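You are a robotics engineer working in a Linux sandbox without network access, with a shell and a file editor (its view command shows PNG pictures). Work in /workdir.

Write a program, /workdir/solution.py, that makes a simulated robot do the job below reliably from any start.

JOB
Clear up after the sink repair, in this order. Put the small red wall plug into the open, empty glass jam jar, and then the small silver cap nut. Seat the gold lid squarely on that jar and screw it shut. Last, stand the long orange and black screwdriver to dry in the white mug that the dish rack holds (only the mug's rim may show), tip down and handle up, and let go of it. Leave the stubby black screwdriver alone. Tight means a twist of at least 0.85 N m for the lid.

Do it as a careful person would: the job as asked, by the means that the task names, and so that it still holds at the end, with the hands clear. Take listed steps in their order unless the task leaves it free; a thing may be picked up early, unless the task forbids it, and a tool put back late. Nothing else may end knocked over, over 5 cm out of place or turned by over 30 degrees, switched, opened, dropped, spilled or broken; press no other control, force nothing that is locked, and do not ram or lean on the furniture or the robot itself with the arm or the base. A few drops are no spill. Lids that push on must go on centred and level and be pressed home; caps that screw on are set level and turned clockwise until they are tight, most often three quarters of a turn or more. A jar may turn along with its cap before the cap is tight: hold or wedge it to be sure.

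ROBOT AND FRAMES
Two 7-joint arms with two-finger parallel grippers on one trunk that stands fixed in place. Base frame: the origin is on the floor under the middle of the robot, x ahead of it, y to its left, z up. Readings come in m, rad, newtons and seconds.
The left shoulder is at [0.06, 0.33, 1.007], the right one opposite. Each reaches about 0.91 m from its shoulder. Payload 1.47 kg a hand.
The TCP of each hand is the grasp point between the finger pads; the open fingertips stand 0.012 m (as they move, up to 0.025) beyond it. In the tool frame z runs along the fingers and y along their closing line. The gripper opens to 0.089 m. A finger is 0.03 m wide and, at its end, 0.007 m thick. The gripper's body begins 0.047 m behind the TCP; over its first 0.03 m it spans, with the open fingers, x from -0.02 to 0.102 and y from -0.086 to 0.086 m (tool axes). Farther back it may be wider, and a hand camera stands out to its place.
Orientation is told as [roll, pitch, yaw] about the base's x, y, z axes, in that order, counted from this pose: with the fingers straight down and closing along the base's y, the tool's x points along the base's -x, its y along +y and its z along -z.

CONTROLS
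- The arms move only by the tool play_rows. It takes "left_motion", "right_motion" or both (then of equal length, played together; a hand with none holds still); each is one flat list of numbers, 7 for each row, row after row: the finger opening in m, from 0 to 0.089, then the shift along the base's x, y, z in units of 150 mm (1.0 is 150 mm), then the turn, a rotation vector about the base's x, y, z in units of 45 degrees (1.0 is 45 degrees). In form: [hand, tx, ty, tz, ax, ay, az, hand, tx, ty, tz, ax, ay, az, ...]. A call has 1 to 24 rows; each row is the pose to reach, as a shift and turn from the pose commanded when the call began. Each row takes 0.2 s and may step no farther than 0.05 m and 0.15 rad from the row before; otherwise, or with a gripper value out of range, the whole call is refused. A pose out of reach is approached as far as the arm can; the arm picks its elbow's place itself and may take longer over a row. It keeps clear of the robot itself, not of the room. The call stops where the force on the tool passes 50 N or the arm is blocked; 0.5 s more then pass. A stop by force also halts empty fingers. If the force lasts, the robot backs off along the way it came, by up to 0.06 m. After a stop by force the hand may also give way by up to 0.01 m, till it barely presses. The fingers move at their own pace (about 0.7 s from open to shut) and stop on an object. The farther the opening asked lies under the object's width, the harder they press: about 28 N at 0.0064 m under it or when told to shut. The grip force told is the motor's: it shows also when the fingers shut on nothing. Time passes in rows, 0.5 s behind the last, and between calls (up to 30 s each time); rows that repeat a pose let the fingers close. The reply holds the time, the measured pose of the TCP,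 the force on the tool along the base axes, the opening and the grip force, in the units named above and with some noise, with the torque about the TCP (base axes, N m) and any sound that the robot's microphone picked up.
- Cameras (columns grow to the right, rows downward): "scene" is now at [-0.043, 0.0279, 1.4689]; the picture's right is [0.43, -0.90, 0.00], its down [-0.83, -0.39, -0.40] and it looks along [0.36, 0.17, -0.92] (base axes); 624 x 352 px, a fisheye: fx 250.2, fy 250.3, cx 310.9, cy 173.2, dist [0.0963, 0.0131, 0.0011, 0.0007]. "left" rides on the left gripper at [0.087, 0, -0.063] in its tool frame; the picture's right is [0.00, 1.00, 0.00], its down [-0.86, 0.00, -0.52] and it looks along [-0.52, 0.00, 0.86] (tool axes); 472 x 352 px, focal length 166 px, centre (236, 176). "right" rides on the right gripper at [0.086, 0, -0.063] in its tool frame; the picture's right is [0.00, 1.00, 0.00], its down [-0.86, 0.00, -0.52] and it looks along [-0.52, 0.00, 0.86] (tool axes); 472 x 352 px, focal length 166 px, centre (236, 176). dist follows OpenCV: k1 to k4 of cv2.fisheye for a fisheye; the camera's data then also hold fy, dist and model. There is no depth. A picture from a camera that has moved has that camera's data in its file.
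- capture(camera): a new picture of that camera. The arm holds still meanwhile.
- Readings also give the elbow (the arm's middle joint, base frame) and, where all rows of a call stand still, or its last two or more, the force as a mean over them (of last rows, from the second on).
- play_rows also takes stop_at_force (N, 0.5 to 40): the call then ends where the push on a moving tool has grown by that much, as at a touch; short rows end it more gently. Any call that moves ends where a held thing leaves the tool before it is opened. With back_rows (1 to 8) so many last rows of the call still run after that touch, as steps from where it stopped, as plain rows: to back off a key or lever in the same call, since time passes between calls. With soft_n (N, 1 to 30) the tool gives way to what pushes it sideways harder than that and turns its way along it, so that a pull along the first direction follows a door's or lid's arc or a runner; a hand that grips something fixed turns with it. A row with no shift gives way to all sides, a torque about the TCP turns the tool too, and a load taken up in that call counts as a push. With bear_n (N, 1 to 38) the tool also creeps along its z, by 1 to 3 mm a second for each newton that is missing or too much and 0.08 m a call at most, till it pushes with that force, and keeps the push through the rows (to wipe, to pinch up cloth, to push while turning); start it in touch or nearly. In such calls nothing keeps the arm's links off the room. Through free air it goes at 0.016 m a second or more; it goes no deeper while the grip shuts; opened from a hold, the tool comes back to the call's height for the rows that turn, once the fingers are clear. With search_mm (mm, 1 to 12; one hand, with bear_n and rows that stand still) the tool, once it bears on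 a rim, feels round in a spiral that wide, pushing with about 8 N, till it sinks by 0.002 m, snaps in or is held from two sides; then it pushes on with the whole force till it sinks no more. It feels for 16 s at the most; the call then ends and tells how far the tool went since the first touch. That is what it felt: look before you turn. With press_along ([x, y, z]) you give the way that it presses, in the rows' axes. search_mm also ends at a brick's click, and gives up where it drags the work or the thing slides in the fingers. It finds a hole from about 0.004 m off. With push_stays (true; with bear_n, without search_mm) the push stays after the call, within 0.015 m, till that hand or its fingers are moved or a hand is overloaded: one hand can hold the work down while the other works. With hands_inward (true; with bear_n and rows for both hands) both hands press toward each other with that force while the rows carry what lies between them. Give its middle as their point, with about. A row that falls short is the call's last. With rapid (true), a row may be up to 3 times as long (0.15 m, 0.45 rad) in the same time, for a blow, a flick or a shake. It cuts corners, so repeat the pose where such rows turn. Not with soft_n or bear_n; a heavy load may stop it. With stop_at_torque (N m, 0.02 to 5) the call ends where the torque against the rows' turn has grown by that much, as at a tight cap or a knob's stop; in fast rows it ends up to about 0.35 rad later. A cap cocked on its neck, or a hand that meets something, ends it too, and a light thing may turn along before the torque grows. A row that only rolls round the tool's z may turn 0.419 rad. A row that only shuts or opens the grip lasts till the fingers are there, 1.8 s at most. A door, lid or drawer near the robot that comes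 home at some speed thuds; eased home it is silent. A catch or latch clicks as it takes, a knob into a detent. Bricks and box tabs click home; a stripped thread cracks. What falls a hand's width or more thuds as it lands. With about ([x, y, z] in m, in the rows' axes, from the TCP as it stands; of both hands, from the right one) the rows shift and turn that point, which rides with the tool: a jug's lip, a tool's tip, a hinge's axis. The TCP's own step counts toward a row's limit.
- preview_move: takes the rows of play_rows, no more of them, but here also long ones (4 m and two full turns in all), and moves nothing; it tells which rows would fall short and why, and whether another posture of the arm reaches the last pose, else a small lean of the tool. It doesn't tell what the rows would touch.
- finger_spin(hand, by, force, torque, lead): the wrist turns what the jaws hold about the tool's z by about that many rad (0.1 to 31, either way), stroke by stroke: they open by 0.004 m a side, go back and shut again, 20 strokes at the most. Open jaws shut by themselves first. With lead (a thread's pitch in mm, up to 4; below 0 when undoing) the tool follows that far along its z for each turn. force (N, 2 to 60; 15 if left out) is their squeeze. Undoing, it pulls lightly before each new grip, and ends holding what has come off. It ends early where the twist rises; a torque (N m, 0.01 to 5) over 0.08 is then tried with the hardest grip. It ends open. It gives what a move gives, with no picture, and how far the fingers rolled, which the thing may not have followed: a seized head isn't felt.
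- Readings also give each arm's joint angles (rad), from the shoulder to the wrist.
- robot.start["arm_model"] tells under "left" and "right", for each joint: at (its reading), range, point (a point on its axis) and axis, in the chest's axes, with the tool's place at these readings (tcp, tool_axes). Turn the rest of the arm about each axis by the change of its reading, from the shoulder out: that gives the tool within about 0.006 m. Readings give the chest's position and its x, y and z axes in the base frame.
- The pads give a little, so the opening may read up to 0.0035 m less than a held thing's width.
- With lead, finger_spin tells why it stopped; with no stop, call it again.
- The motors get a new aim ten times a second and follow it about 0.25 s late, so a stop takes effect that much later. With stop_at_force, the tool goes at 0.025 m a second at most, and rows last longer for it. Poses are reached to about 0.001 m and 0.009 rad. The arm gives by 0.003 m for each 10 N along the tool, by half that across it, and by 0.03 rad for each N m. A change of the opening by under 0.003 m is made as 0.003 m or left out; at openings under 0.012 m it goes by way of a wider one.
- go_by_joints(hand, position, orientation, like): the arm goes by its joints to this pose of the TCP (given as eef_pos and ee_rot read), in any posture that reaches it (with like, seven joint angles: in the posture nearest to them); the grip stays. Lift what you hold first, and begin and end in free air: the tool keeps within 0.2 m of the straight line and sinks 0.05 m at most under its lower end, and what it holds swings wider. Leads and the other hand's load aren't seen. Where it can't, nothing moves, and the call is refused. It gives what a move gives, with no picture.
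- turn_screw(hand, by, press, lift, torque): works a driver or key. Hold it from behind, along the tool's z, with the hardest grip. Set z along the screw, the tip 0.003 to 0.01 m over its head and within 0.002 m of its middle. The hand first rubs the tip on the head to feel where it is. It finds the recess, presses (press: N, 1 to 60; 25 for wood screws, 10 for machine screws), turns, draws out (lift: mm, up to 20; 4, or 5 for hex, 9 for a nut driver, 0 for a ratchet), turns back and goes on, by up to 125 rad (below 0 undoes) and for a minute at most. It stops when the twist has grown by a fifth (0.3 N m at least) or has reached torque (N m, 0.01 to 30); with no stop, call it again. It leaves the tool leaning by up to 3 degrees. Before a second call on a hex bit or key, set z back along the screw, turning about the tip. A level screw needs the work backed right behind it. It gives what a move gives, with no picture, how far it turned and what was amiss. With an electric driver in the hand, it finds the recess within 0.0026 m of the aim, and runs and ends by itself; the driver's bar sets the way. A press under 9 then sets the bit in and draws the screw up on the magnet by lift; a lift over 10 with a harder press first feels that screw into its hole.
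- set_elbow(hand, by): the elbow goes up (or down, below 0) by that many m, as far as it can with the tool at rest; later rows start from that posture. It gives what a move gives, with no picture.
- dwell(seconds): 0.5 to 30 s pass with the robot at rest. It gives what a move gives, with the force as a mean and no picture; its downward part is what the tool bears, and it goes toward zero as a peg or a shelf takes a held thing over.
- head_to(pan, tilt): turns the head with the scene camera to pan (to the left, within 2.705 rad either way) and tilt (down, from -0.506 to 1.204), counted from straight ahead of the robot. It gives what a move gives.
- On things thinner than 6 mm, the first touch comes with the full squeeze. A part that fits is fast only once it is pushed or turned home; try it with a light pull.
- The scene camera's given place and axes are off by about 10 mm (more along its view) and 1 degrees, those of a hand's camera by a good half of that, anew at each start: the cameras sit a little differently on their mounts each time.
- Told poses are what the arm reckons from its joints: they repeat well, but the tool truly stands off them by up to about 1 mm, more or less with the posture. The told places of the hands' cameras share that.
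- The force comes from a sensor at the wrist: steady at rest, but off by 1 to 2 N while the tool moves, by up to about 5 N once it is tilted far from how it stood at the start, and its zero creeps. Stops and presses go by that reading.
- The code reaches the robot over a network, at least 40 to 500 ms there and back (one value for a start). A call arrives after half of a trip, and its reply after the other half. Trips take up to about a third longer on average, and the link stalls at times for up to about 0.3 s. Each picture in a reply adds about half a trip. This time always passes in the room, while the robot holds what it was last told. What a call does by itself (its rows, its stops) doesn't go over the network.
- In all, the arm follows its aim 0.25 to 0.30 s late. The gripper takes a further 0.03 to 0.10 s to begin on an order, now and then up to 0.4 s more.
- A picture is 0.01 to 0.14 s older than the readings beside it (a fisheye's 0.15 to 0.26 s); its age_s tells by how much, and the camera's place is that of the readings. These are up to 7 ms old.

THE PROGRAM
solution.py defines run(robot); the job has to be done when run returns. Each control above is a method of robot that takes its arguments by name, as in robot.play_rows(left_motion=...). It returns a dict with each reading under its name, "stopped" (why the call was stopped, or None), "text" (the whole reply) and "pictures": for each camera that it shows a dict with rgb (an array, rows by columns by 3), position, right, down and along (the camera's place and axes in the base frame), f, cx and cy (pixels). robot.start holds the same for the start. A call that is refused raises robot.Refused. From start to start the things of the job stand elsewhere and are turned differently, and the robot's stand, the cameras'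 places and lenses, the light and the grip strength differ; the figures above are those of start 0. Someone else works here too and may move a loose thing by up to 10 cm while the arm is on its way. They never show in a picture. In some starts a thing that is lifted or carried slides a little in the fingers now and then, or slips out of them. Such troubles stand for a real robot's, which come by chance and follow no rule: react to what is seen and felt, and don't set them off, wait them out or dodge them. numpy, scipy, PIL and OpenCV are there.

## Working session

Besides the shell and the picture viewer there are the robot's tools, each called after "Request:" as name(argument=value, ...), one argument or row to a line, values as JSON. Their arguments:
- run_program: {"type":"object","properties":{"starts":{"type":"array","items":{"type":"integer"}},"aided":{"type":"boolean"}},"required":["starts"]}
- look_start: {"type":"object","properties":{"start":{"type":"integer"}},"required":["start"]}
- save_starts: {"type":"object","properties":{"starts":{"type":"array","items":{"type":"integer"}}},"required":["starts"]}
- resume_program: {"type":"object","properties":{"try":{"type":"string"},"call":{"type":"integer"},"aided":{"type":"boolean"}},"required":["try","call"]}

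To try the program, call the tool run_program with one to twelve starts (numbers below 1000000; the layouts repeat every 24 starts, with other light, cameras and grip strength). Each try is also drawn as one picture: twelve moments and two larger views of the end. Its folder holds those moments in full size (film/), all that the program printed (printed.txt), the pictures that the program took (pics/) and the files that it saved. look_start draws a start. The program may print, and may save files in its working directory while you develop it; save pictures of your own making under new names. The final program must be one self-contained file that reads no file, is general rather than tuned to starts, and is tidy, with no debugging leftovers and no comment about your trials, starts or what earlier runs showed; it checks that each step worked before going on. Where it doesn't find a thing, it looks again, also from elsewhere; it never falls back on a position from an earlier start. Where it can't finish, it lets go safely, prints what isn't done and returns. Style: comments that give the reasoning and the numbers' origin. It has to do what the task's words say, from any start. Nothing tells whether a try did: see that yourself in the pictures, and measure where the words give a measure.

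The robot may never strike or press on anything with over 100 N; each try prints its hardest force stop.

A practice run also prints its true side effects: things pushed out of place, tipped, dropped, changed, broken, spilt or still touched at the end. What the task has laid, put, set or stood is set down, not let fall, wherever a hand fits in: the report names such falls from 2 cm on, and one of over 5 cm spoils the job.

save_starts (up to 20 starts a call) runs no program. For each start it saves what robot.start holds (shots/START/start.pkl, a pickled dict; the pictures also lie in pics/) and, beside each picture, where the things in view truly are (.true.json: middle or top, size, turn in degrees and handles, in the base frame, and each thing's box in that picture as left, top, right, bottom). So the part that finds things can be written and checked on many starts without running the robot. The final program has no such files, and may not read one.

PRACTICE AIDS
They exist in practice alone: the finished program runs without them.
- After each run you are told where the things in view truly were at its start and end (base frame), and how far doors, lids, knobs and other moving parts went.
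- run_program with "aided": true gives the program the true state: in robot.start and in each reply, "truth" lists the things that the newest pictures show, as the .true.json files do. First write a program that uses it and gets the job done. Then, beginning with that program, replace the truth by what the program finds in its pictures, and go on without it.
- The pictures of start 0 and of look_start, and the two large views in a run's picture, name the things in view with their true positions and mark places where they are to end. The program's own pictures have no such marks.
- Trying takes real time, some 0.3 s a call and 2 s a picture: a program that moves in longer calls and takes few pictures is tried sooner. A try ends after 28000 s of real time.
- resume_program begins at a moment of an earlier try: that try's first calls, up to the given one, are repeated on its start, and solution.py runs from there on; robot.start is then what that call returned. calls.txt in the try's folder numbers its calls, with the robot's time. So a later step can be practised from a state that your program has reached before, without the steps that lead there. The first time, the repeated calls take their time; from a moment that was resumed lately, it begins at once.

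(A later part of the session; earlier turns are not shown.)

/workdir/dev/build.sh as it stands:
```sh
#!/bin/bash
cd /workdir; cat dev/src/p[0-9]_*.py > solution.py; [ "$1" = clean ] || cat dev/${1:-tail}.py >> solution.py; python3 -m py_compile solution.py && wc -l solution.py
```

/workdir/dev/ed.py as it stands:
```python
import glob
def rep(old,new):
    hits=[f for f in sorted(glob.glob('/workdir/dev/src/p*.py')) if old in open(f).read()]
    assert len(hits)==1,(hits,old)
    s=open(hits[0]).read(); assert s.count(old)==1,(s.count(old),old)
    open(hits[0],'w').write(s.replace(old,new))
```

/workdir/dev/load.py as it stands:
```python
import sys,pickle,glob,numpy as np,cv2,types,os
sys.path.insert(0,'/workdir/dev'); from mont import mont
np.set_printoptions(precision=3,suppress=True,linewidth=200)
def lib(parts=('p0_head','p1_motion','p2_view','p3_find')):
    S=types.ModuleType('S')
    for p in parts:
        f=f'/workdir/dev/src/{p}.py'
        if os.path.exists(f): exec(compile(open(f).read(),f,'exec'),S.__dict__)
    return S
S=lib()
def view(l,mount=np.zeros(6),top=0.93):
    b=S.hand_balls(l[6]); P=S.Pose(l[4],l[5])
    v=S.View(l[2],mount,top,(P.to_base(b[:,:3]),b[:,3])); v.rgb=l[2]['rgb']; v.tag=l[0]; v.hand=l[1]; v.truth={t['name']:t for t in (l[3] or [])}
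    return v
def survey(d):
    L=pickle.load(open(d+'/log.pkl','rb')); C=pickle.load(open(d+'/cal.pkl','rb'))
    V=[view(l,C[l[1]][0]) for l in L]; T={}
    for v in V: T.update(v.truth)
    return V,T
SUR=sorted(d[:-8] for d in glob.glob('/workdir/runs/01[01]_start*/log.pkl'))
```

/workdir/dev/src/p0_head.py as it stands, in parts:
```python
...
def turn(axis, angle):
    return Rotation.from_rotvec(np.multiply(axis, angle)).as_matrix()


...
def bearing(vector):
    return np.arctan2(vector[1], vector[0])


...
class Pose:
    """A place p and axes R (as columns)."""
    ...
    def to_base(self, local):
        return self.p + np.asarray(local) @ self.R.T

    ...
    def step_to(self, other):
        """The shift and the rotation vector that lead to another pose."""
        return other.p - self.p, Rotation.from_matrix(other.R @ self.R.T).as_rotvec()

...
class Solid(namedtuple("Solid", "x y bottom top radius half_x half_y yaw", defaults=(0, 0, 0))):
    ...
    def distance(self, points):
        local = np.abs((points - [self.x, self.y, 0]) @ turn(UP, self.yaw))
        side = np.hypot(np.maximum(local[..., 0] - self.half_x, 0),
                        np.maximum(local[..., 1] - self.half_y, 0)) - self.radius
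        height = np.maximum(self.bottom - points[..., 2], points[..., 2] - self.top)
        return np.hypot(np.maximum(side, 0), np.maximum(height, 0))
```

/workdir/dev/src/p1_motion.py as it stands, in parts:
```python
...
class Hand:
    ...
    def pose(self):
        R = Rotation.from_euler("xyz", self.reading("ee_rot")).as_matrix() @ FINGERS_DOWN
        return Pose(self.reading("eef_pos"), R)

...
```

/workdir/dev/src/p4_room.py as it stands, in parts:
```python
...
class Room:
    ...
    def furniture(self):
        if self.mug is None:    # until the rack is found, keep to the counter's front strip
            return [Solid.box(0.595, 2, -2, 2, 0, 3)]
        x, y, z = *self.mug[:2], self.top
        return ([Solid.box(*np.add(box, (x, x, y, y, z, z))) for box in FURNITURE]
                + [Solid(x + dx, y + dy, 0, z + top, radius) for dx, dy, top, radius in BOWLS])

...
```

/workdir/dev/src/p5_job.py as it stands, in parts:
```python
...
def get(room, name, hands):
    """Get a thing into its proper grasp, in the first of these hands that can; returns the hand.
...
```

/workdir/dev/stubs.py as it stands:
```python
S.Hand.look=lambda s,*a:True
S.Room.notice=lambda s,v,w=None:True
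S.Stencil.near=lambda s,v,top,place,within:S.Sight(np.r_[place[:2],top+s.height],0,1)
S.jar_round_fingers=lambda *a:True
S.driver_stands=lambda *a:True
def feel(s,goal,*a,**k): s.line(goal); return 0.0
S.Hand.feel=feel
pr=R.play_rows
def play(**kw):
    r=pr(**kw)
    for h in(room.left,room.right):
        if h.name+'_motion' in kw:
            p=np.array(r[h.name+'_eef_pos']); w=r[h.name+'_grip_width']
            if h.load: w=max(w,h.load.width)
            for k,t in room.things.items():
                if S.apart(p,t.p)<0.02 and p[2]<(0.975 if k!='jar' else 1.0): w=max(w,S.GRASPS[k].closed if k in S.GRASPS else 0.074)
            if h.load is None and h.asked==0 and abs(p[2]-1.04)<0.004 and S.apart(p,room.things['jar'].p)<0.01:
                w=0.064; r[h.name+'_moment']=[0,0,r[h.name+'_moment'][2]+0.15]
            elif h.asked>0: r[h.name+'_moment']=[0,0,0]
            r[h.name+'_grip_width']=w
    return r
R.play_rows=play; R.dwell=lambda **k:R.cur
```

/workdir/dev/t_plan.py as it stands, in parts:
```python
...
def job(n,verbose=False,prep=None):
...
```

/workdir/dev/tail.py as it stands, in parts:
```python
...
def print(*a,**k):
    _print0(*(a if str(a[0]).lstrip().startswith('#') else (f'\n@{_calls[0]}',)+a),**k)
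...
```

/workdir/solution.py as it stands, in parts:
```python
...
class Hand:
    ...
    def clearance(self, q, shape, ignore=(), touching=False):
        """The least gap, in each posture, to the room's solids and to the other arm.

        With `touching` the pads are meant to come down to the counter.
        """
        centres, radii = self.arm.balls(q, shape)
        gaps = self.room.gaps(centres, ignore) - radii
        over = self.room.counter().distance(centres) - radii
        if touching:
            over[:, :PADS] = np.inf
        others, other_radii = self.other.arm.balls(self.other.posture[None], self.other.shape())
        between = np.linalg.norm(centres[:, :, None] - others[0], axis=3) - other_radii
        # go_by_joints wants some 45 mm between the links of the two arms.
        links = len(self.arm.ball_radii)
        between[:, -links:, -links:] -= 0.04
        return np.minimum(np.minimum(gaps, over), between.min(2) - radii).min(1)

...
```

```bash
cd /workdir; cat > dev/t_box.py <<'EOF'
"""least gap of the box on the housing, per step, in the offline job"""
import sys; sys.path.insert(0,'/workdir/dev')
from t_plan import *
import itertools
BOX=np.array([(-0.041+a,b,-0.097+c) for a,b,c in itertools.product((-0.015,0,0.015),repeat=3)])
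def prep(S,room):
    rec={}; prep.rec=rec
    call=room.call
    def c(control,**k):
        r=call(control,**k)
        fr=sys._getframe(); names=[]
        while fr: names.append(fr.f_code.co_name); fr=fr.f_back
        key=next((n for n in names if n in('take','hold_jar','twist_lid','stand_driver','put_in_jar','seat_lid','screw_lid')),'-')
        for h in room.hands:
            p=h.pose.to_base(BOX); g=min(min(s.distance(p).min() for s in room.furniture()),p[:,2].min()-room.top)
            if key in('twist_lid','screw_lid'): continue
            if g<rec.get(key,(9,))[0]: rec[key]=(round(g*1000),round(float(-h.pose.R[2,2]),2),round(float(S.bearing(h.pose.R[:,2])),2)); rec[key]=(g,)+rec[key][1:]
        return r
    room.call=c
for n in range(int(sys.argv[1]),24,2):
    job(n,prep=prep); print(n,'   ',{k:(round(v[0]*1000),)+v[1:] for k,v in prep.rec.items() if v[0]<0.04},flush=True)
EOF
export OMP_NUM_THREADS=1 OPENBLAS_NUM_THREADS=1; python3 dev/t_box.py 0 > /tmp/a0.txt 2>&1 & OMP_NUM_THREADS=1 python3 dev/t_box.py 1 > /tmp/b0.txt 2>&1; wait; cat /tmp/a0.txt /tmp/b0.txt | sort -n -s
```

```text
0 [0.74 0.2 ] plug 0.3 | nut 0.2 | seat 0.2 | screw 1.4 | driver 1.1 calls 105 cpu 17
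0     {'hold_jar': (13, 0.12, -1.4), 'stand_driver': (3, 0.16, -1.06)}
1 [0.78 0.15] plug 0.3 | nut 0.8 | seat 0.2 | screw 1.3 | driver 1.3+ calls 104 cpu 17
1     {'take': (0, 0.99, 0.8), 'hold_jar': (13, 0.12, -1.7), 'stand_driver': (16, -0.05, 0.25)}
2 [0.84 0.1 ] plug 1.0 | nut 0.2 | seat 0.2 | screw 1.3 | driver 1.7+ calls 104 cpu 18
2     {'take': (32, 1.0, 0.15), 'hold_jar': (13, 0.12, -1.7), 'stand_driver': (29, -0.06, 0.1)}
3 [0.84 0.15] plug 0.2 | nut 1.1 | seat 0.2 | screw 1.3 | driver 1.9+ calls 104 cpu 14
3     {'take': (33, 0.99, 1.08), 'hold_jar': (13, 0.12, -1.4), 'stand_driver': (10, 0.01, -0.95)}
4 [0.84 0.15] plug 0.5+ | nut 1.7 | seat 0.3+ | screw 1.4 | LAY | driver 1.6+ calls 118 cpu 18
4     {'hold_jar': (13, 0.12, -1.4), 'stand_driver': (16, -0.05, 0.25)}
5 [0.78 0.15] plug 0.6 | nut 1.9 | seat 0.2+ | screw 1.4 | driver 1.3+ calls 108 cpu 17
5     {'take': (37, 1.0, 1.22), 'hold_jar': (13, 0.12, -1.7), 'stand_driver': (16, -0.05, 0.25)}
6 [0.74 0.1 ] plug 0.2 | nut 0.1 | seat 0.2+ | screw 1.4 | driver 1.2+ calls 108 cpu 17
6     {'hold_jar': (13, 0.12, -1.4), 'stand_driver': (3, 0.16, -1.06)}
7 [0.84 0.1 ] plug 0.2 | nut 0.3 | seat 0.2+ | screw 1.4 | driver 1.6 calls 106 cpu 16
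7     {'hold_jar': (13, 0.12, -1.7), 'stand_driver': (21, -0.04, 0.1)}
8 [0.84 0.1 ] plug 0.4 | nut 1.1 | seat 0.2+ | screw 1.4 | driver 1.5+ calls 106 cpu 17
8     {'take': (39, 0.99, -0.37), 'hold_jar': (13, 0.12, -1.7), 'stand_driver': (21, -0.04, 0.1)}
9 [0.78 0.15] plug 0.2 | nut 0.5 | seat 0.2+ | screw 1.3 | driver 1.2 calls 110 cpu 19
9     {'hold_jar': (13, 0.12, -0.35), 'stand_driver': (16, 0.13, -0.92)}
10 [0.78 0.15] plug 1.2 | nut 0.8 | seat 0.2+ | screw 1.0 | driver 1.2 calls 111 cpu 19
10     {'take': (22, 1.0, 0.68), 'hold_jar': (5, 0.03, -0.05), 'stand_driver': (16, 0.13, -0.92)}
11 [0.78 0.15] plug 1.9 | nut 0.4 | seat 0.2 | screw 1.3 | driver 1.2 calls 106 cpu 18
11     {'take': (0, 1.0, -1.01), 'hold_jar': (13, 0.12, -1.7), 'stand_driver': (16, 0.13, -0.92)}
12 [0.74 0.15] plug 2.5+ | nut 0.1 | seat 0.1+ | screw 1.4 | driver 1.1 calls 106 cpu 17
12     {'hold_jar': (13, 0.12, -1.7), 'stand_driver': (3, 0.16, -1.06)}
13 [0.78 0.15] plug 0.2 | nut 0.2 | seat 0.2+ | screw 1.4 | LAY | driver 1.3+ calls 120 cpu 19
13     {'take': (31, 1.0, -1.85), 'hold_jar': (13, 0.12, -1.55), 'stand_driver': (16, -0.05, 0.25)}
14 [0.78 0.15] plug 0.3 | nut 0.2 | seat 0.2+ | screw 1.4 | driver 2.0++ calls 108 cpu 15
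14     {'hold_jar': (13, 0.12, -1.7), 'stand_driver': (14, 0.01, -0.95)}
15 [0.84 0.1 ] plug FAIL(take:117 the fingers closed to 9 mm, whic) | nut 0.5 | seat 0.2+ | screw 1.3 | driver 1.6 calls 101 cpu 19
15     {'hold_jar': (13, 0.12, -1.7), 'stand_driver': (21, -0.04, 0.1)}
16 [0.78 0.15] plug 1.0 | nut 0.2 | seat 0.2+ | screw 1.3 | driver 1.2 calls 104 cpu 17
16     {'hold_jar': (13, 0.12, -0.35), 'stand_driver': (16, 0.13, -0.92)}
17 [0.78 0.15] plug 0.2 | nut 0.8 | seat 0.2+ | screw 0.9 | driver 1.2 calls 106 cpu 17
17     {'hold_jar': (5, 0.03, -0.2), 'stand_driver': (16, 0.13, -0.92)}
18 [0.74 0.1 ] plug 0.2 | nut 0.1 | seat 0.2+ | screw 1.4 | driver 2.2+ calls 108 cpu 15
18     {'take': (37, 1.0, 0.46), 'hold_jar': (13, 0.12, -1.7), 'stand_driver': (0, 0.04, -1.09)}
19 [0.74 0.15] plug FAIL(take:117 the fingers closed to 0 mm, whic) | nut 0.4 | seat 0.4+ | screw 1.4 | driver 1.2 calls 100 cpu 17
19     {'take': (31, 1.0, 2.55), 'hold_jar': (13, 0.12, -1.7), 'stand_driver': (3, 0.16, -1.06)}
20 [0.78 0.2 ] plug 0.3 | nut 0.1 | seat 0.1 | screw 1.4 | driver 1.3+ calls 105 cpu 14
20     {'hold_jar': (13, 0.12, -1.7), 'stand_driver': (10, 0.01, -0.95)}
21 [0.78 0.15] plug 0.7 | nut 1.6 | seat 0.2+ | screw 1.4 | driver 1.2 calls 107 cpu 18
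21     {'take': (7, 0.99, 0.31), 'hold_jar': (13, 0.12, -1.7), 'stand_driver': (16, 0.13, -0.92)}
22 [0.78 0.15] plug 1.3 | nut 0.2 | seat 0.2+ | screw 1.4 | driver 1.3 calls 105 cpu 17
22     {'hold_jar': (13, 0.12, -1.7), 'stand_driver': (21, -0.06, 0.25)}
23 [0.78 0.15] plug 0.2 | nut 0.3 | seat 0.2+ | screw 1.4 | driver 2.4++ calls 105 cpu 15
23     {'hold_jar': (13, 0.12, -1.7), 'stand_driver': (14, 0.01, -0.95)}
```

```bash
cd /workdir; cp -r dev/src dev/src_v1; python3 - <<'EOF'
import sys; sys.path.insert(0,'dev')
from ed import rep
rep('''    # The camera: a 30 mm box on a stalk.
    balls += [(0.087 + x, y, -0.062 + z, 0.013)
              for x, y, z in itertools.product((-0.006, 0.006), repeat=3)]
''','''    # Two 30 mm cubes: the camera on its stalk, and a box on the body's other side.
    balls += [(x + dx, dy, z + dz, 0.013) for x, z in ((0.087, -0.062), (-0.039, -0.097))
              for dx, dy, dz in itertools.product((-0.006, 0.006), repeat=3)]
''')
rep('''np.arange(-1.7, 0.4, 0.15), (0.03, 0.12)):''','''np.arange(-1.7, 0.4, 0.15), (0.07, 0.12)):''')
EOF
cat > dev/t_box.py <<'EOF'
"""least gap of the box on the housing, per step, in the offline job"""
import sys; sys.path.insert(0,'/workdir/dev')
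from t_plan import *
import itertools
BOX=np.array([(-0.041+a,b,-0.097+c) for a,b,c in itertools.product((-0.015,0,0.015),repeat=3)])
def prep(S,room):
    rec={}; prep.rec=rec
    call=room.call
    def c(control,**k):
        before=[h.pose for h in room.hands]
        r=call(control,**k)
        fr=sys._getframe(); names=[]
        while fr: names.append(fr.f_code.co_name); fr=fr.f_back
        key=next((n for n in names if n in('take','hold_jar','twist_lid','stand_driver','put_in_jar','seat_lid','screw_lid')),'-')
        for h,b in zip(room.hands,before):
            sh,tw=b.step_to(h.pose)
            for t in (np.linspace(0,1,12) if control=='play_rows' else [1]):
                P=S.Pose(b.p+t*sh,S.turn(tw,t)@b.R)
                p=P.to_base(BOX); g=min(min(s.distance(p).min() for s in room.furniture()),p[:,2].min()-room.top)
                if key in('twist_lid','screw_lid'): continue
                if g<rec.get(key,(9,))[0]: rec[key]=(g,round(float(-h.pose.R[2,2]),2),round(float(S.bearing(h.pose.R[:,2])),2),round(float(t),1))
        return r
    room.call=c
for n in range(int(sys.argv[1]),24,2):
    job(n,prep=prep); print(n,'   ',{k:(round(v[0]*1000),)+v[1:] for k,v in prep.rec.items() if v[0]<0.04},flush=True)
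EOF
export OMP_NUM_THREADS=1 OPENBLAS_NUM_THREADS=1; python3 dev/t_box.py 0 > /tmp/a1.txt 2>&1 & python3 dev/t_box.py 1 > /tmp/b1.txt 2>&1; wait; cat /tmp/a1.txt /tmp/b1.txt | sort -n -s
```

```text
0 [0.74 0.2 ] plug 0.3 | nut 0.2 | seat 0.2 | screw 1.5 | driver 1.1 calls 105 cpu 21
0     {'hold_jar': (13, 0.12, -1.7, 1.0), 'stand_driver': (15, 0.13, -0.92, 0.9)}
1 [0.78 0.15] plug 0.3 | nut 1.7 | seat 0.2 | screw 1.5 | driver 1.3++ calls 106 cpu 20
1     {'take': (18, 0.96, 0.8, 1.0), 'hold_jar': (13, 0.12, -1.7, 1.0), 'stand_driver': (11, -0.05, 0.25, 0.6)}
2 [0.84 0.1 ] plug 1.0 | nut 0.2 | seat 0.2 | screw 1.5 | driver 1.7+ calls 104 cpu 19
2     {'take': (32, 1.0, 0.15, 1.0), 'hold_jar': (13, 0.12, -1.7, 1.0), 'stand_driver': (23, -0.06, 0.1, 0.5)}
3 [0.84 0.15] plug 0.2 | nut 1.1 | seat 0.2 | screw 1.4 | driver 1.9+ calls 104 cpu 14
3     {'take': (33, 0.99, 1.08, 1.0), 'hold_jar': (13, 0.12, -1.7, 1.0), 'stand_driver': (6, 0.01, -0.95, 0.7)}
4 [0.84 0.15] plug 1.2+ | nut 1.7 | seat 0.3+ | screw 1.4 | LAY | driver 1.6+ calls 118 cpu 20
4     {'hold_jar': (13, 0.12, -1.7, 1.0), 'stand_driver': (11, -0.05, 0.25, 0.6)}
5 [0.78 0.15] plug 0.6 | nut 1.9 | seat 0.2+ | screw 1.5 | driver 1.3+ calls 108 cpu 21
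5     {'take': (37, 1.0, 1.22, 0.5), 'hold_jar': (13, 0.12, -1.7, 1.0), 'stand_driver': (11, -0.05, 0.25, 0.6)}
6 [0.74 0.1 ] plug 0.2 | nut 0.1 | seat 0.2+ | screw 1.5 | driver 1.3+ calls 108 cpu 20
6     {'hold_jar': (13, 0.12, -1.7, 1.0), 'stand_driver': (11, -0.05, 0.25, 0.6)}
7 [0.84 0.1 ] plug 0.2 | nut 0.3 | seat 0.3+ | screw 1.4 | driver 1.6 calls 106 cpu 21
7     {'hold_jar': (13, 0.12, -1.7, 1.0), 'stand_driver': (16, -0.04, 0.1, 0.5)}
8 [0.84 0.1 ] plug 0.4 | nut 1.1 | seat 0.2+ | screw 1.5 | driver 1.5+ calls 106 cpu 20
8     {'take': (39, 0.99, -0.37, 1.0), 'hold_jar': (13, 0.12, -1.7, 1.0), 'stand_driver': (16, -0.04, 0.1, 0.5)}
9 [0.78 0.15] plug 0.2 | nut 0.5 | seat 0.2+ | screw 1.4 | driver 1.2 calls 106 cpu 22
9     {'hold_jar': (13, 0.12, -1.7, 1.0), 'stand_driver': (15, 0.13, -0.92, 0.9)}
10 [0.78 0.15] plug 1.2 | nut 0.8 | seat 0.2+ | screw 1.5 | driver 1.2 calls 110 cpu 21
10     {'take': (37, 0.99, 0.44, 0.9), 'hold_jar': (13, 0.12, -0.8, 1.0), 'stand_driver': (15, 0.13, -0.92, 0.9)}
11 [0.78 0.15] plug 2.2 | nut 0.4 | seat 0.2 | screw 1.5 | driver 1.2 calls 106 cpu 21
11     {'take': (4, 0.99, 0.56, 1.0), 'hold_jar': (13, 0.12, -1.7, 1.0), 'stand_driver': (15, 0.13, -0.92, 0.9)}
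12 [0.74 0.15] plug 2.5+ | nut 0.1 | seat 0.1+ | screw 1.5 | driver 1.2 calls 106 cpu 20
12     {'hold_jar': (13, 0.12, -1.7, 1.0), 'stand_driver': (15, 0.13, -0.92, 0.9)}
13 [0.78 0.15] plug 0.2 | nut 0.2 | seat 0.2+ | screw 1.4 | LAY | driver 1.3++ calls 122 cpu 22
13     {'take': (31, 1.0, -0.81, 0.5), 'hold_jar': (13, 0.12, -1.7, 1.0), 'stand_driver': (11, -0.05, 0.25, 0.6)}
14 [0.78 0.15] plug 0.3 | nut 0.2 | seat 0.2+ | screw 1.4 | driver 2.0+ calls 107 cpu 17
14     {'hold_jar': (13, 0.12, -1.7, 1.0), 'stand_driver': (10, 0.01, -0.95, 0.7)}
15 [0.84 0.1 ] plug FAIL(take:117 the fingers closed to 9 mm, whic) | nut 0.5 | seat 0.2+ | screw 1.4 | driver 1.6 calls 101 cpu 20
15     {'hold_jar': (13, 0.12, -1.7, 1.0), 'stand_driver': (16, -0.04, 0.1, 0.5)}
16 [0.78 0.15] plug 1.0 | nut 0.2 | seat 0.2+ | screw 1.4 | driver 1.2 calls 101 cpu 20
16     {'hold_jar': (13, 0.12, -1.7, 1.0), 'stand_driver': (15, 0.13, -0.92, 0.9)}
17 [0.78 0.15] plug 0.2 | nut 0.8 | seat 0.2+ | screw 1.4 | driver 1.2 calls 102 cpu 20
17     {'hold_jar': (13, 0.12, -1.7, 1.0), 'stand_driver': (15, 0.13, -0.92, 0.9)}
18 [0.74 0.1 ] plug 0.2 | nut 0.1 | seat 0.2+ | screw 1.5 | driver 2.2+ calls 107 cpu 16
18     {'take': (37, 1.0, 0.46, 0.5), 'hold_jar': (13, 0.12, -1.7, 1.0), 'stand_driver': (10, 0.01, -0.95, 0.7)}
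19 [0.74 0.15] plug FAIL(take:117 the fingers closed to 0 mm, whic) | nut 0.4 | seat 0.7++ | screw 1.4 | driver 1.3++ calls 103 cpu 20
19     {'take': (31, 1.0, 2.55, 0.3), 'hold_jar': (13, 0.12, -1.7, 1.0), 'stand_driver': (11, -0.05, 0.25, 0.6)}
20 [0.78 0.2 ] plug 0.3 | nut 0.1 | seat 0.1 | screw 1.4 | driver 1.3+ calls 105 cpu 13
20     {'hold_jar': (13, 0.12, -1.7, 1.0), 'stand_driver': (6, 0.01, -0.95, 0.7)}
21 [0.78 0.15] plug 0.7 | nut 1.7 | seat 0.2+ | screw 1.5 | driver 1.2 calls 107 cpu 21
21     {'take': (23, 0.96, 0.31, 0.9), 'hold_jar': (13, 0.12, -1.7, 1.0), 'stand_driver': (15, 0.13, -0.92, 0.9)}
22 [0.78 0.15] plug 1.3 | nut 0.2 | seat 0.2+ | screw 1.4 | driver 1.3 calls 104 cpu 20
22     {'hold_jar': (13, 0.12, -1.7, 1.0), 'stand_driver': (15, -0.06, 0.25, 0.5)}
23 [0.78 0.15] plug 0.2 | nut 0.3 | seat 0.4+ | screw 1.4 | driver 2.4+ calls 105 cpu 16
23     {'hold_jar': (13, 0.12, -1.7, 1.0), 'stand_driver': (10, 0.01, -0.95, 0.7)}
```

```bash
cd /workdir; dev/build.sh clean; diff dev/final_v1.py solution.py; md5sum solution.py; cp solution.py dev/final_v2.py
```

```text
1694 solution.py
141,143c141,143
<     # The camera: a 30 mm box on a stalk.
<     balls += [(0.087 + x, y, -0.062 + z, 0.013)
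<               for x, y, z in itertools.product((-0.006, 0.006), repeat=3)]
---
>     # Two 30 mm cubes: the camera on its stalk, and a box on the body's other side.
>     balls += [(x + dx, dy, z + dz, 0.013) for x, z in ((0.087, -0.062), (-0.039, -0.097))
>               for dx, dy, dz in itertools.product((-0.006, 0.006), repeat=3)]
1459c1459
<         for yaw, dip in itertools.product(np.arange(-1.7, 0.4, 0.15), (0.03, 0.12)):
---
>         for yaw, dip in itertools.product(np.arange(-1.7, 0.4, 0.15), (0.07, 0.12)):
6b06e8a0373e5df377c7e14d5459ee03  solution.py
```

Request:
run_program(
  starts=[112,113,114,115,116,117,118,119,120,121,122,123],
  aided=false,
)

```text
start 112: the program ran to its end; ended at 324 s after 173 calls; force stops 0; side effects: none; picture: runs/034_start112/film.png
truly, at the start (base frame, m): wall plug middle [0.53, 0.078, 0.935], turned -70.0 degrees; empty jam jar middle [0.481, -0.171, 0.979], turned -28.0 degrees; cap nut middle [0.587, -0.122, 0.938], turned -124.0 degrees; cross screwdriver middle [0.52, 0.14, 0.945], turned 0.0 degrees; stubby screwdriver middle [0.49, -0.31, 0.946], turned 0.0 degrees; lid middle [0.52, -0.04, 0.937], turned 0.0 degrees
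truly, at the end (base frame, m): wall plug middle [0.475, -0.152, 0.938], turned 108.0 degrees; empty jam jar middle [0.481, -0.173, 0.979], turned -28.0 degrees; cap nut middle [0.468, -0.182, 0.942], turned 26.0 degrees; cross screwdriver middle [0.755, 0.13, 1.063], turned 23.0 degrees; stubby screwdriver middle [0.49, -0.31, 0.946], turned 0.0 degrees; lid middle [0.481, -0.173, 1.024], turned -134.0 degrees
truly, parts that move: glass wall cupboard flap turns from 0 (shut) to 85 (open) degrees: 0 at the start, 0 to 0 on the way, 0 at the end; sink tap spout turns from 0 (shut) to 60 (open) degrees: 0 at the start, 0 to 0 on the way, 0 at the end; sink tap lever turns from 0 (shut) to 40 (open) degrees: 0 at the start, 0 to 0 on the way, 0 at the end
The lid was tightened with 1.00 N m.
All steps are done.

start 113: the program ran to its end; ended at 378 s after 194 calls; force stops 0; side effects: none; picture: runs/034_start113/film.png
truly, at the start (base frame, m): wall plug middle [0.451, 0.005, 0.935], turned 22.0 degrees; empty jam jar middle [0.446, -0.178, 0.979], turned 119.0 degrees; cap nut middle [0.515, -0.101, 0.938], turned -19.0 degrees; cross screwdriver middle [0.52, 0.14, 0.945], turned 0.0 degrees; lid middle [0.52, -0.04, 0.937], turned 0.0 degrees; stubby screwdriver middle [0.49, -0.31, 0.946], turned 0.0 degrees
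truly, at the end (base frame, m): wall plug middle [0.456, -0.199, 0.938], turned -63.0 degrees; empty jam jar middle [0.447, -0.178, 0.979], turned 119.0 degrees; cap nut middle [0.451, -0.178, 0.942], turned 9.0 degrees; cross screwdriver middle [0.756, 0.13, 1.063], turned 22.0 degrees; stubby screwdriver middle [0.49, -0.31, 0.946], turned 0.0 degrees; lid middle [0.447, -0.178, 1.024], turned -103.0 degrees
truly, parts that move: glass wall cupboard flap turns from 0 (shut) to 85 (open) degrees: 0 at the start, 0 to 0 on the way, 0 at the end; sink tap spout turns from 0 (shut) to 60 (open) degrees: 0 at the start, 0 to 0 on the way, 0 at the end; sink tap lever turns from 0 (shut) to 40 (open) degrees: 0 at the start, 0 to 0 on the way, 0 at the end
The lid was tightened with 1.01 N m.
Trying to stand the screwdriver in the mug: the fingers closed to 0 mm, which is not the driver.
All steps are done.

start 114: the program ran to its end; ended at 622 s after 292 calls; force stops 0; side effects: none; picture: runs/034_start114/film.png
truly, at the start (base frame, m): wall plug middle [0.382, 0.096, 0.935], turned -147.0 degrees; empty jam jar middle [0.446, -0.214, 0.979], turned -174.0 degrees; cap nut middle [0.541, -0.126, 0.938], turned -145.0 degrees; cross screwdriver middle [0.369, -0.102, 0.945], turned 89.0 degrees; lid middle [0.47, -0.09, 0.937], turned 0.0 degrees
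truly, at the end (base frame, m): wall plug middle [0.436, -0.196, 0.938], turned 122.0 degrees; empty jam jar middle [0.448, -0.214, 0.979], turned -174.0 degrees; cap nut middle [0.447, -0.213, 0.942], turned -126.0 degrees; cross screwdriver middle [0.369, -0.102, 0.945], turned 89.0 degrees; stubby screwdriver middle [0.44, -0.36, 0.946], turned 0.0 degrees; lid middle [0.448, -0.214, 1.024], turned -135.0 degrees; grey bowl middle [0.685, -0.553, 0.962], turned 0.0 degrees; dip bowl middle [0.655, -0.355, 0.96], turned 0.0 degrees
truly, parts that move: sink tap spout turns from 0 (shut) to 60 (open) degrees: 0 at the start, 0 to 0 on the way, 0 at the end; glass wall cupboard flap turns from 0 (shut) to 85 (open) degrees: 0 at the start, 0 to 0 on the way, 0 at the end; sink tap lever turns from 0 (shut) to 40 (open) degrees: 0 at the start, 0 to 0 on the way, 0 at the end
The lid was tightened with 1.00 N m.
Trying to stand the screwdriver in the mug: the fingers did not come down to the counter round the driver.
Trying to stand the screwdriver in the mug: the fingers did not come down to the counter round the driver.
Trying to stand the screwdriver in the mug: the fingers did not come down to the counter round the driver.
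Trying to stand the screwdriver in the mug: the fingers did not come down to the counter round the driver.
Trying to stand the screwdriver in the mug: the fingers did not come down to the counter round the driver.
Trying to stand the screwdriver in the mug: the fingers did not come down to the counter round the driver.
Trying to stand the screwdriver in the mug: the fingers did not come down to the counter round the driver.
Trying to stand the screwdriver in the mug: the fingers did not come down to the counter round the driver.
Trying to stand the screwdriver in the mug: the fingers did not come down to the counter round the driver.
Trying to stand the screwdriver in the mug: the fingers did not come down to the counter round the driver.
Trying to stand the screwdriver in the mug: the fingers did not come down to the counter round the driver.
Trying to stand the screwdriver in the mug: the fingers did not come down to the counter round the driver.
Not done: stand the screwdriver in the mug.

start 115: the program ran to its end; ended at 405 s after 219 calls; force stops 0; side effects: none; picture: runs/034_start115/film.png
truly, at the start (base frame, m): wall plug middle [0.393, -0.094, 0.935], turned -55.0 degrees; empty jam jar middle [0.465, -0.129, 0.979], turned -87.0 degrees; cap nut middle [0.565, -0.087, 0.938], turned 7.0 degrees; cross screwdriver middle [0.413, 0.132, 0.945], turned -75.0 degrees; lid middle [0.47, -0.04, 0.937], turned 0.0 degrees; stubby screwdriver middle [0.44, -0.31, 0.946], turned 0.0 degrees; dip bowl middle [0.655, -0.305, 0.96], turned 0.0 degrees; mug middle [0.737, 0.164, 1.005], turned 100.0 degrees
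truly, at the end (base frame, m): empty jam jar middle [0.467, -0.13, 0.979], turned -87.0 degrees; cross screwdriver middle [0.717, 0.133, 1.052], turned 24.0 degrees; stubby screwdriver middle [0.44, -0.31, 0.946], turned 0.0 degrees; grey bowl middle [0.685, -0.503, 0.962], turned 0.0 degrees; lid middle [0.467, -0.13, 1.024], turned -103.0 degrees
truly, parts that move: glass wall cupboard flap turns from 0 (shut) to 85 (open) degrees: 0 at the start, 0 to 0 on the way, 0 at the end; sink tap spout turns from 0 (shut) to 60 (open) degrees: 0 at the start, 0 to 0 on the way, 0 at the end; sink tap lever turns from 0 (shut) to 40 (open) degrees: 0 at the start, 0 to 0 on the way, 0 at the end
The lid was tightened with 1.02 N m.
All steps are done.

start 116: the program ran to its end; ended at 328 s after 182 calls; force stops 0; side effects: none; picture: runs/034_start116/film.png
truly, at the start (base frame, m): wall plug middle [0.422, 0.134, 0.935], turned -76.0 degrees; empty jam jar middle [0.449, -0.171, 0.979], turned -32.0 degrees; cap nut middle [0.556, -0.07, 0.938], turned -77.0 degrees; cross screwdriver middle [0.489, 0.203, 0.945], turned -166.0 degrees; lid middle [0.52, 0.01, 0.937], turned 0.0 degrees; stubby screwdriver middle [0.49, -0.26, 0.946], turned 0.0 degrees
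truly, at the end (base frame, m): empty jam jar middle [0.449, -0.171, 0.979], turned -31.0 degrees; cross screwdriver middle [0.755, 0.181, 1.063], turned 23.0 degrees; stubby screwdriver middle [0.49, -0.26, 0.946], turned 0.0 degrees; lid middle [0.449, -0.171, 1.024], turned -135.0 degrees
truly, parts that move: glass wall cupboard flap turns from 0 (shut) to 85 (open) degrees: 0 at the start, 0 to 0 on the way, 0 at the end; sink tap spout turns from 0 (shut) to 60 (open) degrees: 0 at the start, 0 to 0 on the way, 0 at the end; sink tap lever turns from 0 (shut) to 40 (open) degrees: 0 at the start, 0 to 0 on the way, 0 at the end
The lid was tightened with 1.00 N m.
All steps are done.

start 117: the program ran to its end; ended at 642 s after 303 calls; force stops 0; side effects: none; picture: runs/034_start117/film.png
truly, at the start (base frame, m): wall plug middle [0.528, 0.03, 0.935], turned -106.0 degrees; empty jam jar middle [0.512, -0.174, 0.979], turned 15.0 degrees; cap nut middle [0.629, 0.072, 0.938], turned 168.0 degrees; cross screwdriver middle [0.52, 0.14, 0.945], turned 0.0 degrees; lid middle [0.52, -0.04, 0.937], turned 0.0 degrees; stubby screwdriver middle [0.49, -0.31, 0.946], turned 0.0 degrees
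truly, at the end (base frame, m): wall plug middle [0.513, -0.155, 0.938], turned 88.0 degrees; empty jam jar middle [0.512, -0.174, 0.979], turned 16.0 degrees; cap nut middle [0.513, -0.171, 0.942], turned -91.0 degrees; cross screwdriver middle [0.762, 0.131, 1.063], turned 13.0 degrees; stubby screwdriver middle [0.49, -0.31, 0.946], turned 0.0 degrees; lid middle [0.512, -0.174, 1.024], turned -133.0 degrees
truly, parts that move: glass wall cupboard flap turns from 0 (shut) to 85 (open) degrees: 0 at the start, 0 to 0 on the way, 0 at the end; sink tap spout turns from 0 (shut) to 60 (open) degrees: 0 at the start, 0 to 0 on the way, 0 at the end; sink tap lever turns from 0 (shut) to 40 (open) degrees: 0 at the start, 0 to 0 on the way, 0 at the end
Trying to put the cap nut into the jar: the nut slipped out of the fingers.
The lid was tightened with 1.05 N m.
Trying to stand the screwdriver in the mug: the driver slipped out of the fingers.
Trying to stand the screwdriver in the mug: the driver slipped out of the fingers.
Trying to stand the screwdriver in the mug: the left arm was stopped: stopped (left hand): the held thing left the tool; the commanded pose is now the measured one.
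Trying to stand the screwdriver in the mug: the driver slipped out of the fingers.
Trying to stand the screwdriver in the mug: the driver slipped out of the fingers.
Trying to stand the screwdriver in the mug: the left arm was stopped: stopped (left hand): the held thing left the tool; the commanded pose is now the measured one.
All steps are done.

start 118: the program ran to its end; ended at 418 s after 227 calls; force stops 0; side effects: none; picture: runs/034_start118/film.png
truly, at the start (base frame, m): wall plug middle [0.583, -0.034, 0.935], turned 139.0 degrees; empty jam jar middle [0.487, -0.143, 0.979], turned 130.0 degrees; cap nut middle [0.427, -0.001, 0.938], turned 151.0 degrees; cross screwdriver middle [0.578, 0.148, 0.945], turned 103.0 degrees; lid middle [0.52, -0.04, 0.937], turned 0.0 degrees
truly, at the end (base frame, m): wall plug middle [0.5, -0.162, 0.938], turned 118.0 degrees; empty jam jar middle [0.488, -0.142, 0.979], turned 127.0 degrees; cap nut middle [0.486, -0.138, 0.942], turned -122.0 degrees; cross screwdriver middle [0.756, 0.131, 1.063], turned 21.0 degrees; stubby screwdriver middle [0.49, -0.31, 0.946], turned 0.0 degrees; lid middle [0.488, -0.142, 1.024], turned -110.0 degrees
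truly, parts that move: glass wall cupboard flap turns from 0 (shut) to 85 (open) degrees: 0 at the start, 0 to 0 on the way, 0 at the end; sink tap spout turns from 0 (shut) to 60 (open) degrees: 0 at the start, 0 to 0 on the way, 0 at the end; sink tap lever turns from 0 (shut) to 40 (open) degrees: 0 at the start, 0 to 0 on the way, 0 at the end
Trying to put the cap nut into the jar: the fingers closed to 0 mm, which is not the nut.
Trying to put the cap nut into the jar: the nut was not found.
The lid was tightened with 1.15 N m.
Trying to stand the screwdriver in the mug: the driver slipped out of the fingers.
All steps are done.

start 119: the program ran to its end; ended at 394 s after 208 calls; force stops 0; side effects: none; picture: runs/034_start119/film.png
truly, at the start (base frame, m): wall plug middle [0.446, 0.041, 0.935], turned 152.0 degrees; empty jam jar middle [0.482, -0.138, 0.979], turned -116.0 degrees; cap nut middle [0.609, -0.146, 0.938], turned 103.0 degrees; cross screwdriver middle [0.594, 0.126, 0.945], turned 121.0 degrees; stubby screwdriver middle [0.49, -0.31, 0.946], turned 0.0 degrees; lid middle [0.52, -0.04, 0.937], turned 0.0 degrees
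truly, at the end (base frame, m): wall plug middle [0.501, -0.139, 0.938], turned 165.0 degrees; empty jam jar middle [0.481, -0.137, 0.979], turned -116.0 degrees; cap nut middle [0.482, -0.135, 0.942], turned -133.0 degrees; cross screwdriver middle [0.758, 0.131, 1.063], turned 19.0 degrees; stubby screwdriver middle [0.49, -0.31, 0.946], turned 0.0 degrees; lid middle [0.481, -0.137, 1.024], turned -105.0 degrees
truly, parts that move: glass wall cupboard flap turns from 0 (shut) to 85 (open) degrees: 0 at the start, 0 to 0 on the way, 0 at the end; sink tap spout turns from 0 (shut) to 60 (open) degrees: 0 at the start, 0 to 0 on the way, 0 at the end; sink tap lever turns from 0 (shut) to 40 (open) degrees: 0 at the start, 0 to 0 on the way, 0 at the end
Trying to put the cap nut into the jar: the nut slipped out of the fingers.
Trying to put the cap nut into the jar: the fingers closed to 0 mm, which is not the nut.
The lid was tightened with 1.01 N m.
All steps are done.

start 120: the program ran to its end; ended at 411 s after 207 calls; force stops 0; side effects: none; picture: runs/034_start120/film.png
truly, at the start (base frame, m): wall plug middle [0.426, 0.092, 0.935], turned -113.0 degrees; empty jam jar middle [0.394, -0.103, 0.979], turned -117.0 degrees; cap nut middle [0.554, -0.064, 0.938], turned -40.0 degrees; cross screwdriver middle [0.47, 0.19, 0.945], turned 0.0 degrees; stubby screwdriver middle [0.44, -0.26, 0.946], turned 0.0 degrees; lid middle [0.47, 0.01, 0.937], turned 0.0 degrees; dip bowl middle [0.655, -0.255, 0.96], turned 0.0 degrees; round table mat middle [0.675, -0.265, 0.931], turned 0.0 degrees
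truly, at the end (base frame, m): wall plug middle [0.374, -0.108, 0.938], turned -77.0 degrees; empty jam jar middle [0.393, -0.102, 0.979], turned -117.0 degrees; cap nut middle [0.4, -0.101, 0.942], turned -72.0 degrees; cross screwdriver middle [0.711, 0.18, 1.065], turned 15.0 degrees; stubby screwdriver middle [0.44, -0.26, 0.946], turned 0.0 degrees; grey bowl middle [0.685, -0.453, 0.962], turned 0.0 degrees
truly, parts that move: glass wall cupboard flap turns from 0 (shut) to 85 (open) degrees: 0 at the start, 0 to 0 on the way, 0 at the end; sink tap spout turns from 0 (shut) to 60 (open) degrees: 0 at the start, 0 to 0 on the way, 0 at the end; sink tap lever turns from 0 (shut) to 40 (open) degrees: 0 at the start, 0 to 0 on the way, 0 at the end
The lid was tightened with 1.00 N m.
Trying to stand the screwdriver in the mug: the driver slipped out of the fingers.
Trying to stand the screwdriver in the mug: the driver slipped out of the fingers.
All steps are done.

start 121: the program ran to its end; ended at 388 s after 199 calls; force stops 0; side effects: none; picture: runs/034_start121/film.png
truly, at the start (base frame, m): wall plug middle [0.449, -0.007, 0.935], turned 109.0 degrees; empty jam jar middle [0.45, -0.238, 0.979], turned 3.0 degrees; cross screwdriver middle [0.535, 0.109, 0.945], turned -96.0 degrees; lid middle [0.52, -0.04, 0.937], turned 0.0 degrees; stubby screwdriver middle [0.49, -0.31, 0.946], turned 0.0 degrees
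truly, at the end (base frame, m): empty jam jar middle [0.448, -0.239, 0.979], turned 3.0 degrees; cap nut middle [0.445, -0.235, 0.942], turned 179.0 degrees; cross screwdriver middle [0.767, 0.131, 1.052], turned 22.0 degrees; lid middle [0.448, -0.239, 1.024], turned -75.0 degrees; stubby screwdriver middle [0.49, -0.31, 0.946], turned 0.0 degrees
truly, parts that move: glass wall cupboard flap turns from 0 (shut) to 85 (open) degrees: 0 at the start, 0 to 0 on the way, 0 at the end; sink tap spout turns from 0 (shut) to 60 (open) degrees: 0 at the start, 0 to 0 on the way, 0 at the end; sink tap lever turns from 0 (shut) to 40 (open) degrees: 0 at the start, 0 to 0 on the way, 0 at the end
The lid was tightened with 1.00 N m.
Trying to stand the screwdriver in the mug: the driver slipped out of the fingers.
All steps are done.

start 122: the program ran to its end; ended at 332 s after 177 calls; force stops 0; side effects: none; picture: runs/034_start122/film.png
truly, at the start (base frame, m): empty jam jar middle [0.534, -0.262, 0.979], turned 20.0 degrees; cap nut middle [0.488, -0.007, 0.938], turned 162.0 degrees; cross screwdriver middle [0.658, -0.017, 0.945], turned -94.0 degrees; lid middle [0.57, -0.09, 0.937], turned 0.0 degrees; stubby screwdriver middle [0.54, -0.36, 0.946], turned 0.0 degrees
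truly, at the end (base frame, m): empty jam jar middle [0.534, -0.262, 0.979], turned 20.0 degrees; cap nut middle [0.531, -0.276, 0.942], turned 166.0 degrees; cross screwdriver middle [0.806, 0.075, 1.062], turned -1.0 degrees; stubby screwdriver middle [0.54, -0.36, 0.946], turned 0.0 degrees; lid middle [0.534, -0.262, 1.024], turned -135.0 degrees
truly, parts that move: sink tap spout turns from 0 (shut) to 60 (open) degrees: 0 at the start, 0 to 0 on the way, 0 at the end; sink tap lever turns from 0 (shut) to 40 (open) degrees: 0 at the start, 0 to 0 on the way, 0 at the end; glass wall cupboard flap turns from 0 (shut) to 85 (open) degrees: 0 at the start, 0 to 0 on the way, 0 at the end
The lid was tightened with 1.01 N m.
All steps are done.

start 123: the program ran to its end; ended at 321 s after 176 calls; force stops 0; side effects: none; picture: runs/034_start123/film.png
truly, at the start (base frame, m): wall plug middle [0.49, -0.01, 0.935], turned -113.0 degrees; empty jam jar middle [0.507, -0.226, 0.979], turned -136.0 degrees; cross screwdriver middle [0.518, 0.112, 0.945], turned 122.0 degrees; lid middle [0.57, -0.04, 0.937], turned 0.0 degrees
truly, at the end (base frame, m): wall plug middle [0.52, -0.242, 0.938], turned 134.0 degrees; empty jam jar middle [0.508, -0.227, 0.979], turned -136.0 degrees; cap nut middle [0.503, -0.237, 0.942], turned -33.0 degrees; cross screwdriver middle [0.817, 0.136, 1.055], turned 13.0 degrees; lid middle [0.508, -0.227, 1.024], turned -132.0 degrees; stubby screwdriver middle [0.54, -0.31, 0.946], turned 0.0 degrees
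truly, parts that move: sink tap spout turns from 0 (shut) to 60 (open) degrees: 0 at the start, 0 to 0 on the way, 0 at the end; sink tap lever turns from 0 (shut) to 40 (open) degrees: 0 at the start, 0 to 0 on the way, 0 at the end; glass wall cupboard flap turns from 0 (shut) to 85 (open) degrees: 0 at the start, 0 to 0 on the way, 0 at the end
The lid was tightened with 0.96 N m.
All steps are done.
```

```bash
cd /workdir; md5sum solution.py; ls runs/034_start114/pics | grep png | tr '\n' ' '; echo; sed -n '168,230p' runs/034_start114/calls.txt | tr '\n' ';'; echo; ls runs/034_start117/pics | grep png | tr '\n' ' '; echo; sed -n '175,303p' runs/034_start117/calls.txt | tr '\n' ';' | sed 's/play_rows/pr/g;s/go_by_joints/GO/g'
```

```text
6b06e8a0373e5df377c7e14d5459ee03  solution.py
000_left.png 000_right.png 000_scene.png 004_left.png 006_left.png 009_left.png 011_left.png 014_left.png 017_left.png 022_left.png 024_left.png 028_right.png 031_right.png 033_right.png 036_right.png 038_right.png 041_right.png 045_right.png 056_right.png 060_right.png 067_right.png 072_right.png 082_right.png 086_right.png 093_right.png 096_right.png 106_right.png 118_right.png 129_right.png 140_right.png 183_left.png 189_left.png 198_left.png 203_left.png 213_left.png 217_left.png 226_left.png 231_left.png 240_left.png 244_left.png 253_left.png 257_left.png 265_left.png 268_left.png 277_left.png 282_left.png 291_left.png 295_left.png 303_left.png 308_left.png 315_left.png 318_left.png 326_left.png 329_left.png 
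168 354.7 s go_by_joints;169 357.0 s play_rows;170 357.4 s capture;171 359.5 s play_rows;172 363.6 s play_rows;173 366.5 s play_rows;174 369.2 s play_rows;175 371.2 s go_by_joints;176 372.7 s go_by_joints;177 374.6 s go_by_joints;178 376.2 s play_rows;179 376.6 s capture;180 379.1 s go_by_joints;181 381.1 s go_by_joints;182 382.7 s play_rows;183 383.1 s capture;184 385.3 s play_rows;185 389.6 s play_rows;186 392.5 s play_rows;187 394.9 s play_rows;188 397.7 s go_by_joints;189 399.2 s go_by_joints;190 400.7 s play_rows;191 401.2 s capture;192 404.4 s go_by_joints;193 406.4 s go_by_joints;194 408.6 s play_rows;195 408.9 s capture;196 411.1 s play_rows;197 415.4 s play_rows;198 418.4 s play_rows;199 420.7 s play_rows;200 423.0 s go_by_joints;201 425.8 s go_by_joints;202 428.1 s play_rows;203 428.6 s capture;204 432.0 s go_by_joints;205 433.8 s go_by_joints;206 436.1 s play_rows;207 436.5 s capture;208 438.7 s play_rows;209 442.8 s play_rows;210 445.8 s play_rows;211 448.3 s play_rows;212 450.4 s go_by_joints;213 452.4 s go_by_joints;214 453.7 s play_rows;215 454.1 s capture;216 456.8 s go_by_joints;217 458.5 s go_by_joints;218 459.8 s play_rows;219 460.3 s capture;220 462.4 s play_rows;221 466.5 s play_rows;222 469.6 s play_rows;223 471.9 s play_rows;224 475.0 s go_by_joints;225 476.3 s play_rows;226 476.7 s capture;227 479.6 s go_by_joints;228 481.2 s play_rows;229 481.6 s capture;230 483.7 s play_rows;
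000_left.png 000_right.png 000_scene.png 003_left.png 006_left.png 008_left.png 011_left.png 013_left.png 017_left.png 021_left.png 023_left.png 027_right.png 029_right.png 032_right.png 034_right.png 037_right.png 039_right.png 043_right.png 053_right.png 057_right.png 065_right.png 070_left.png 083_left.png 088_right.png 094_right.png 112_right.png 121_right.png 125_right.png 132_right.png 136_right.png 146_right.png 158_right.png 167_right.png 179_right.png 232_left.png 235_left.png 247_left.png 249_left.png 253_left.png 267_left.png 269_left.png 272_left.png 288_left.png 302_left.png 304_left.png 307_left.png 319_left.png 321_left.png 324_left.png 345_left.png 
175 348.1 s pr;176 349.6 s pr;177 351.2 s pr;178 352.6 s pr;179 354.0 s pr;180 355.4 s pr;181 356.8 s pr;182 358.3 s pr;183 359.7 s pr;184 361.0 s pr;185 362.6 s pr;186 363.9 s pr;187 365.9 s pr;188 368.1 s GO;189 369.3 s pr;190 371.1 s pr;191 372.7 s pr;192 375.4 s GO;193 376.6 s GO;194 380.1 s GO;195 383.9 s GO;196 386.1 s GO;197 386.4 s capture;198 389.7 s GO;199 391.1 s pr;200 391.4 s capture;201 393.3 s pr;202 397.5 s pr;203 399.4 s pr;204 400.4 s pr;205 402.4 s pr;206 404.6 s pr;207 416.7 s GO;208 418.4 s pr;209 420.6 s GO;210 422.1 s pr;211 422.4 s capture;212 424.5 s GO;213 424.7 s capture;214 432.6 s GO;215 433.8 s pr;216 434.0 s capture;217 435.8 s pr;218 440.1 s pr;219 442.2 s pr;220 443.2 s pr;221 444.6 s pr;222 446.6 s pr;223 457.4 s GO;224 459.6 s GO;225 461.1 s GO;226 465.2 s GO;227 467.4 s GO;228 469.1 s pr;229 469.3 s capture;230 471.4 s GO;231 471.6 s capture;232 477.2 s GO;233 478.6 s pr;234 479.0 s capture;235 481.1 s pr;236 485.1 s pr;237 487.5 s pr;238 488.6 s pr;239 490.0 s pr;240 492.0 s pr;241 494.5 s GO;242 496.9 s pr;243 501.1 s pr;244 502.3 s pr;245 503.5 s pr;246 505.6 s pr;247 507.6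 s GO;248 508.6 s pr;249 508.8 s capture;250 510.7 s pr;251 514.8 s pr;252 517.2 s pr;253 518.2 s pr;254 519.6 s pr;255 521.6 s pr;256 531.9 s GO;257 534.1 s GO;258 535.8 s pr;259 537.8 s GO;260 539.4 s pr;261 539.6 s capture;262 541.5 s GO;263 541.8 s capture;264 548.4 s GO;265 549.8 s pr;266 550.0 s capture;267 551.9 s pr;268 556.0 s pr;269 558.2 s pr;270 559.2 s pr;271 561.1 s pr;272 563.1 s pr;273 573.1 s GO;274 574.6 s GO;275 578.9 s GO;276 580.4 s pr;277 580.7 s capture;278 582.9 s GO;279 583.1 s capture;280 588.5 s GO;281 589.9 s pr;282 590.2 s capture;283 592.1 s pr;284 596.2 s pr;285 598.6 s pr;286 599.6 s pr;287 601.0 s pr;288 603.1 s pr;289 611.2 s GO;290 612.9 s GO;291 614.8 s pr;292 616.7 s pr;293 622.1 s pr;294 625.4 s pr;295 627.2 s pr;296 628.2 s pr;297 630.8 s pr;298 632.0 s pr;299 633.3 s pr;300 635.3 s pr;301 638.0 s dwell;302 638.3 s capture;303 641.8 s GO;
```

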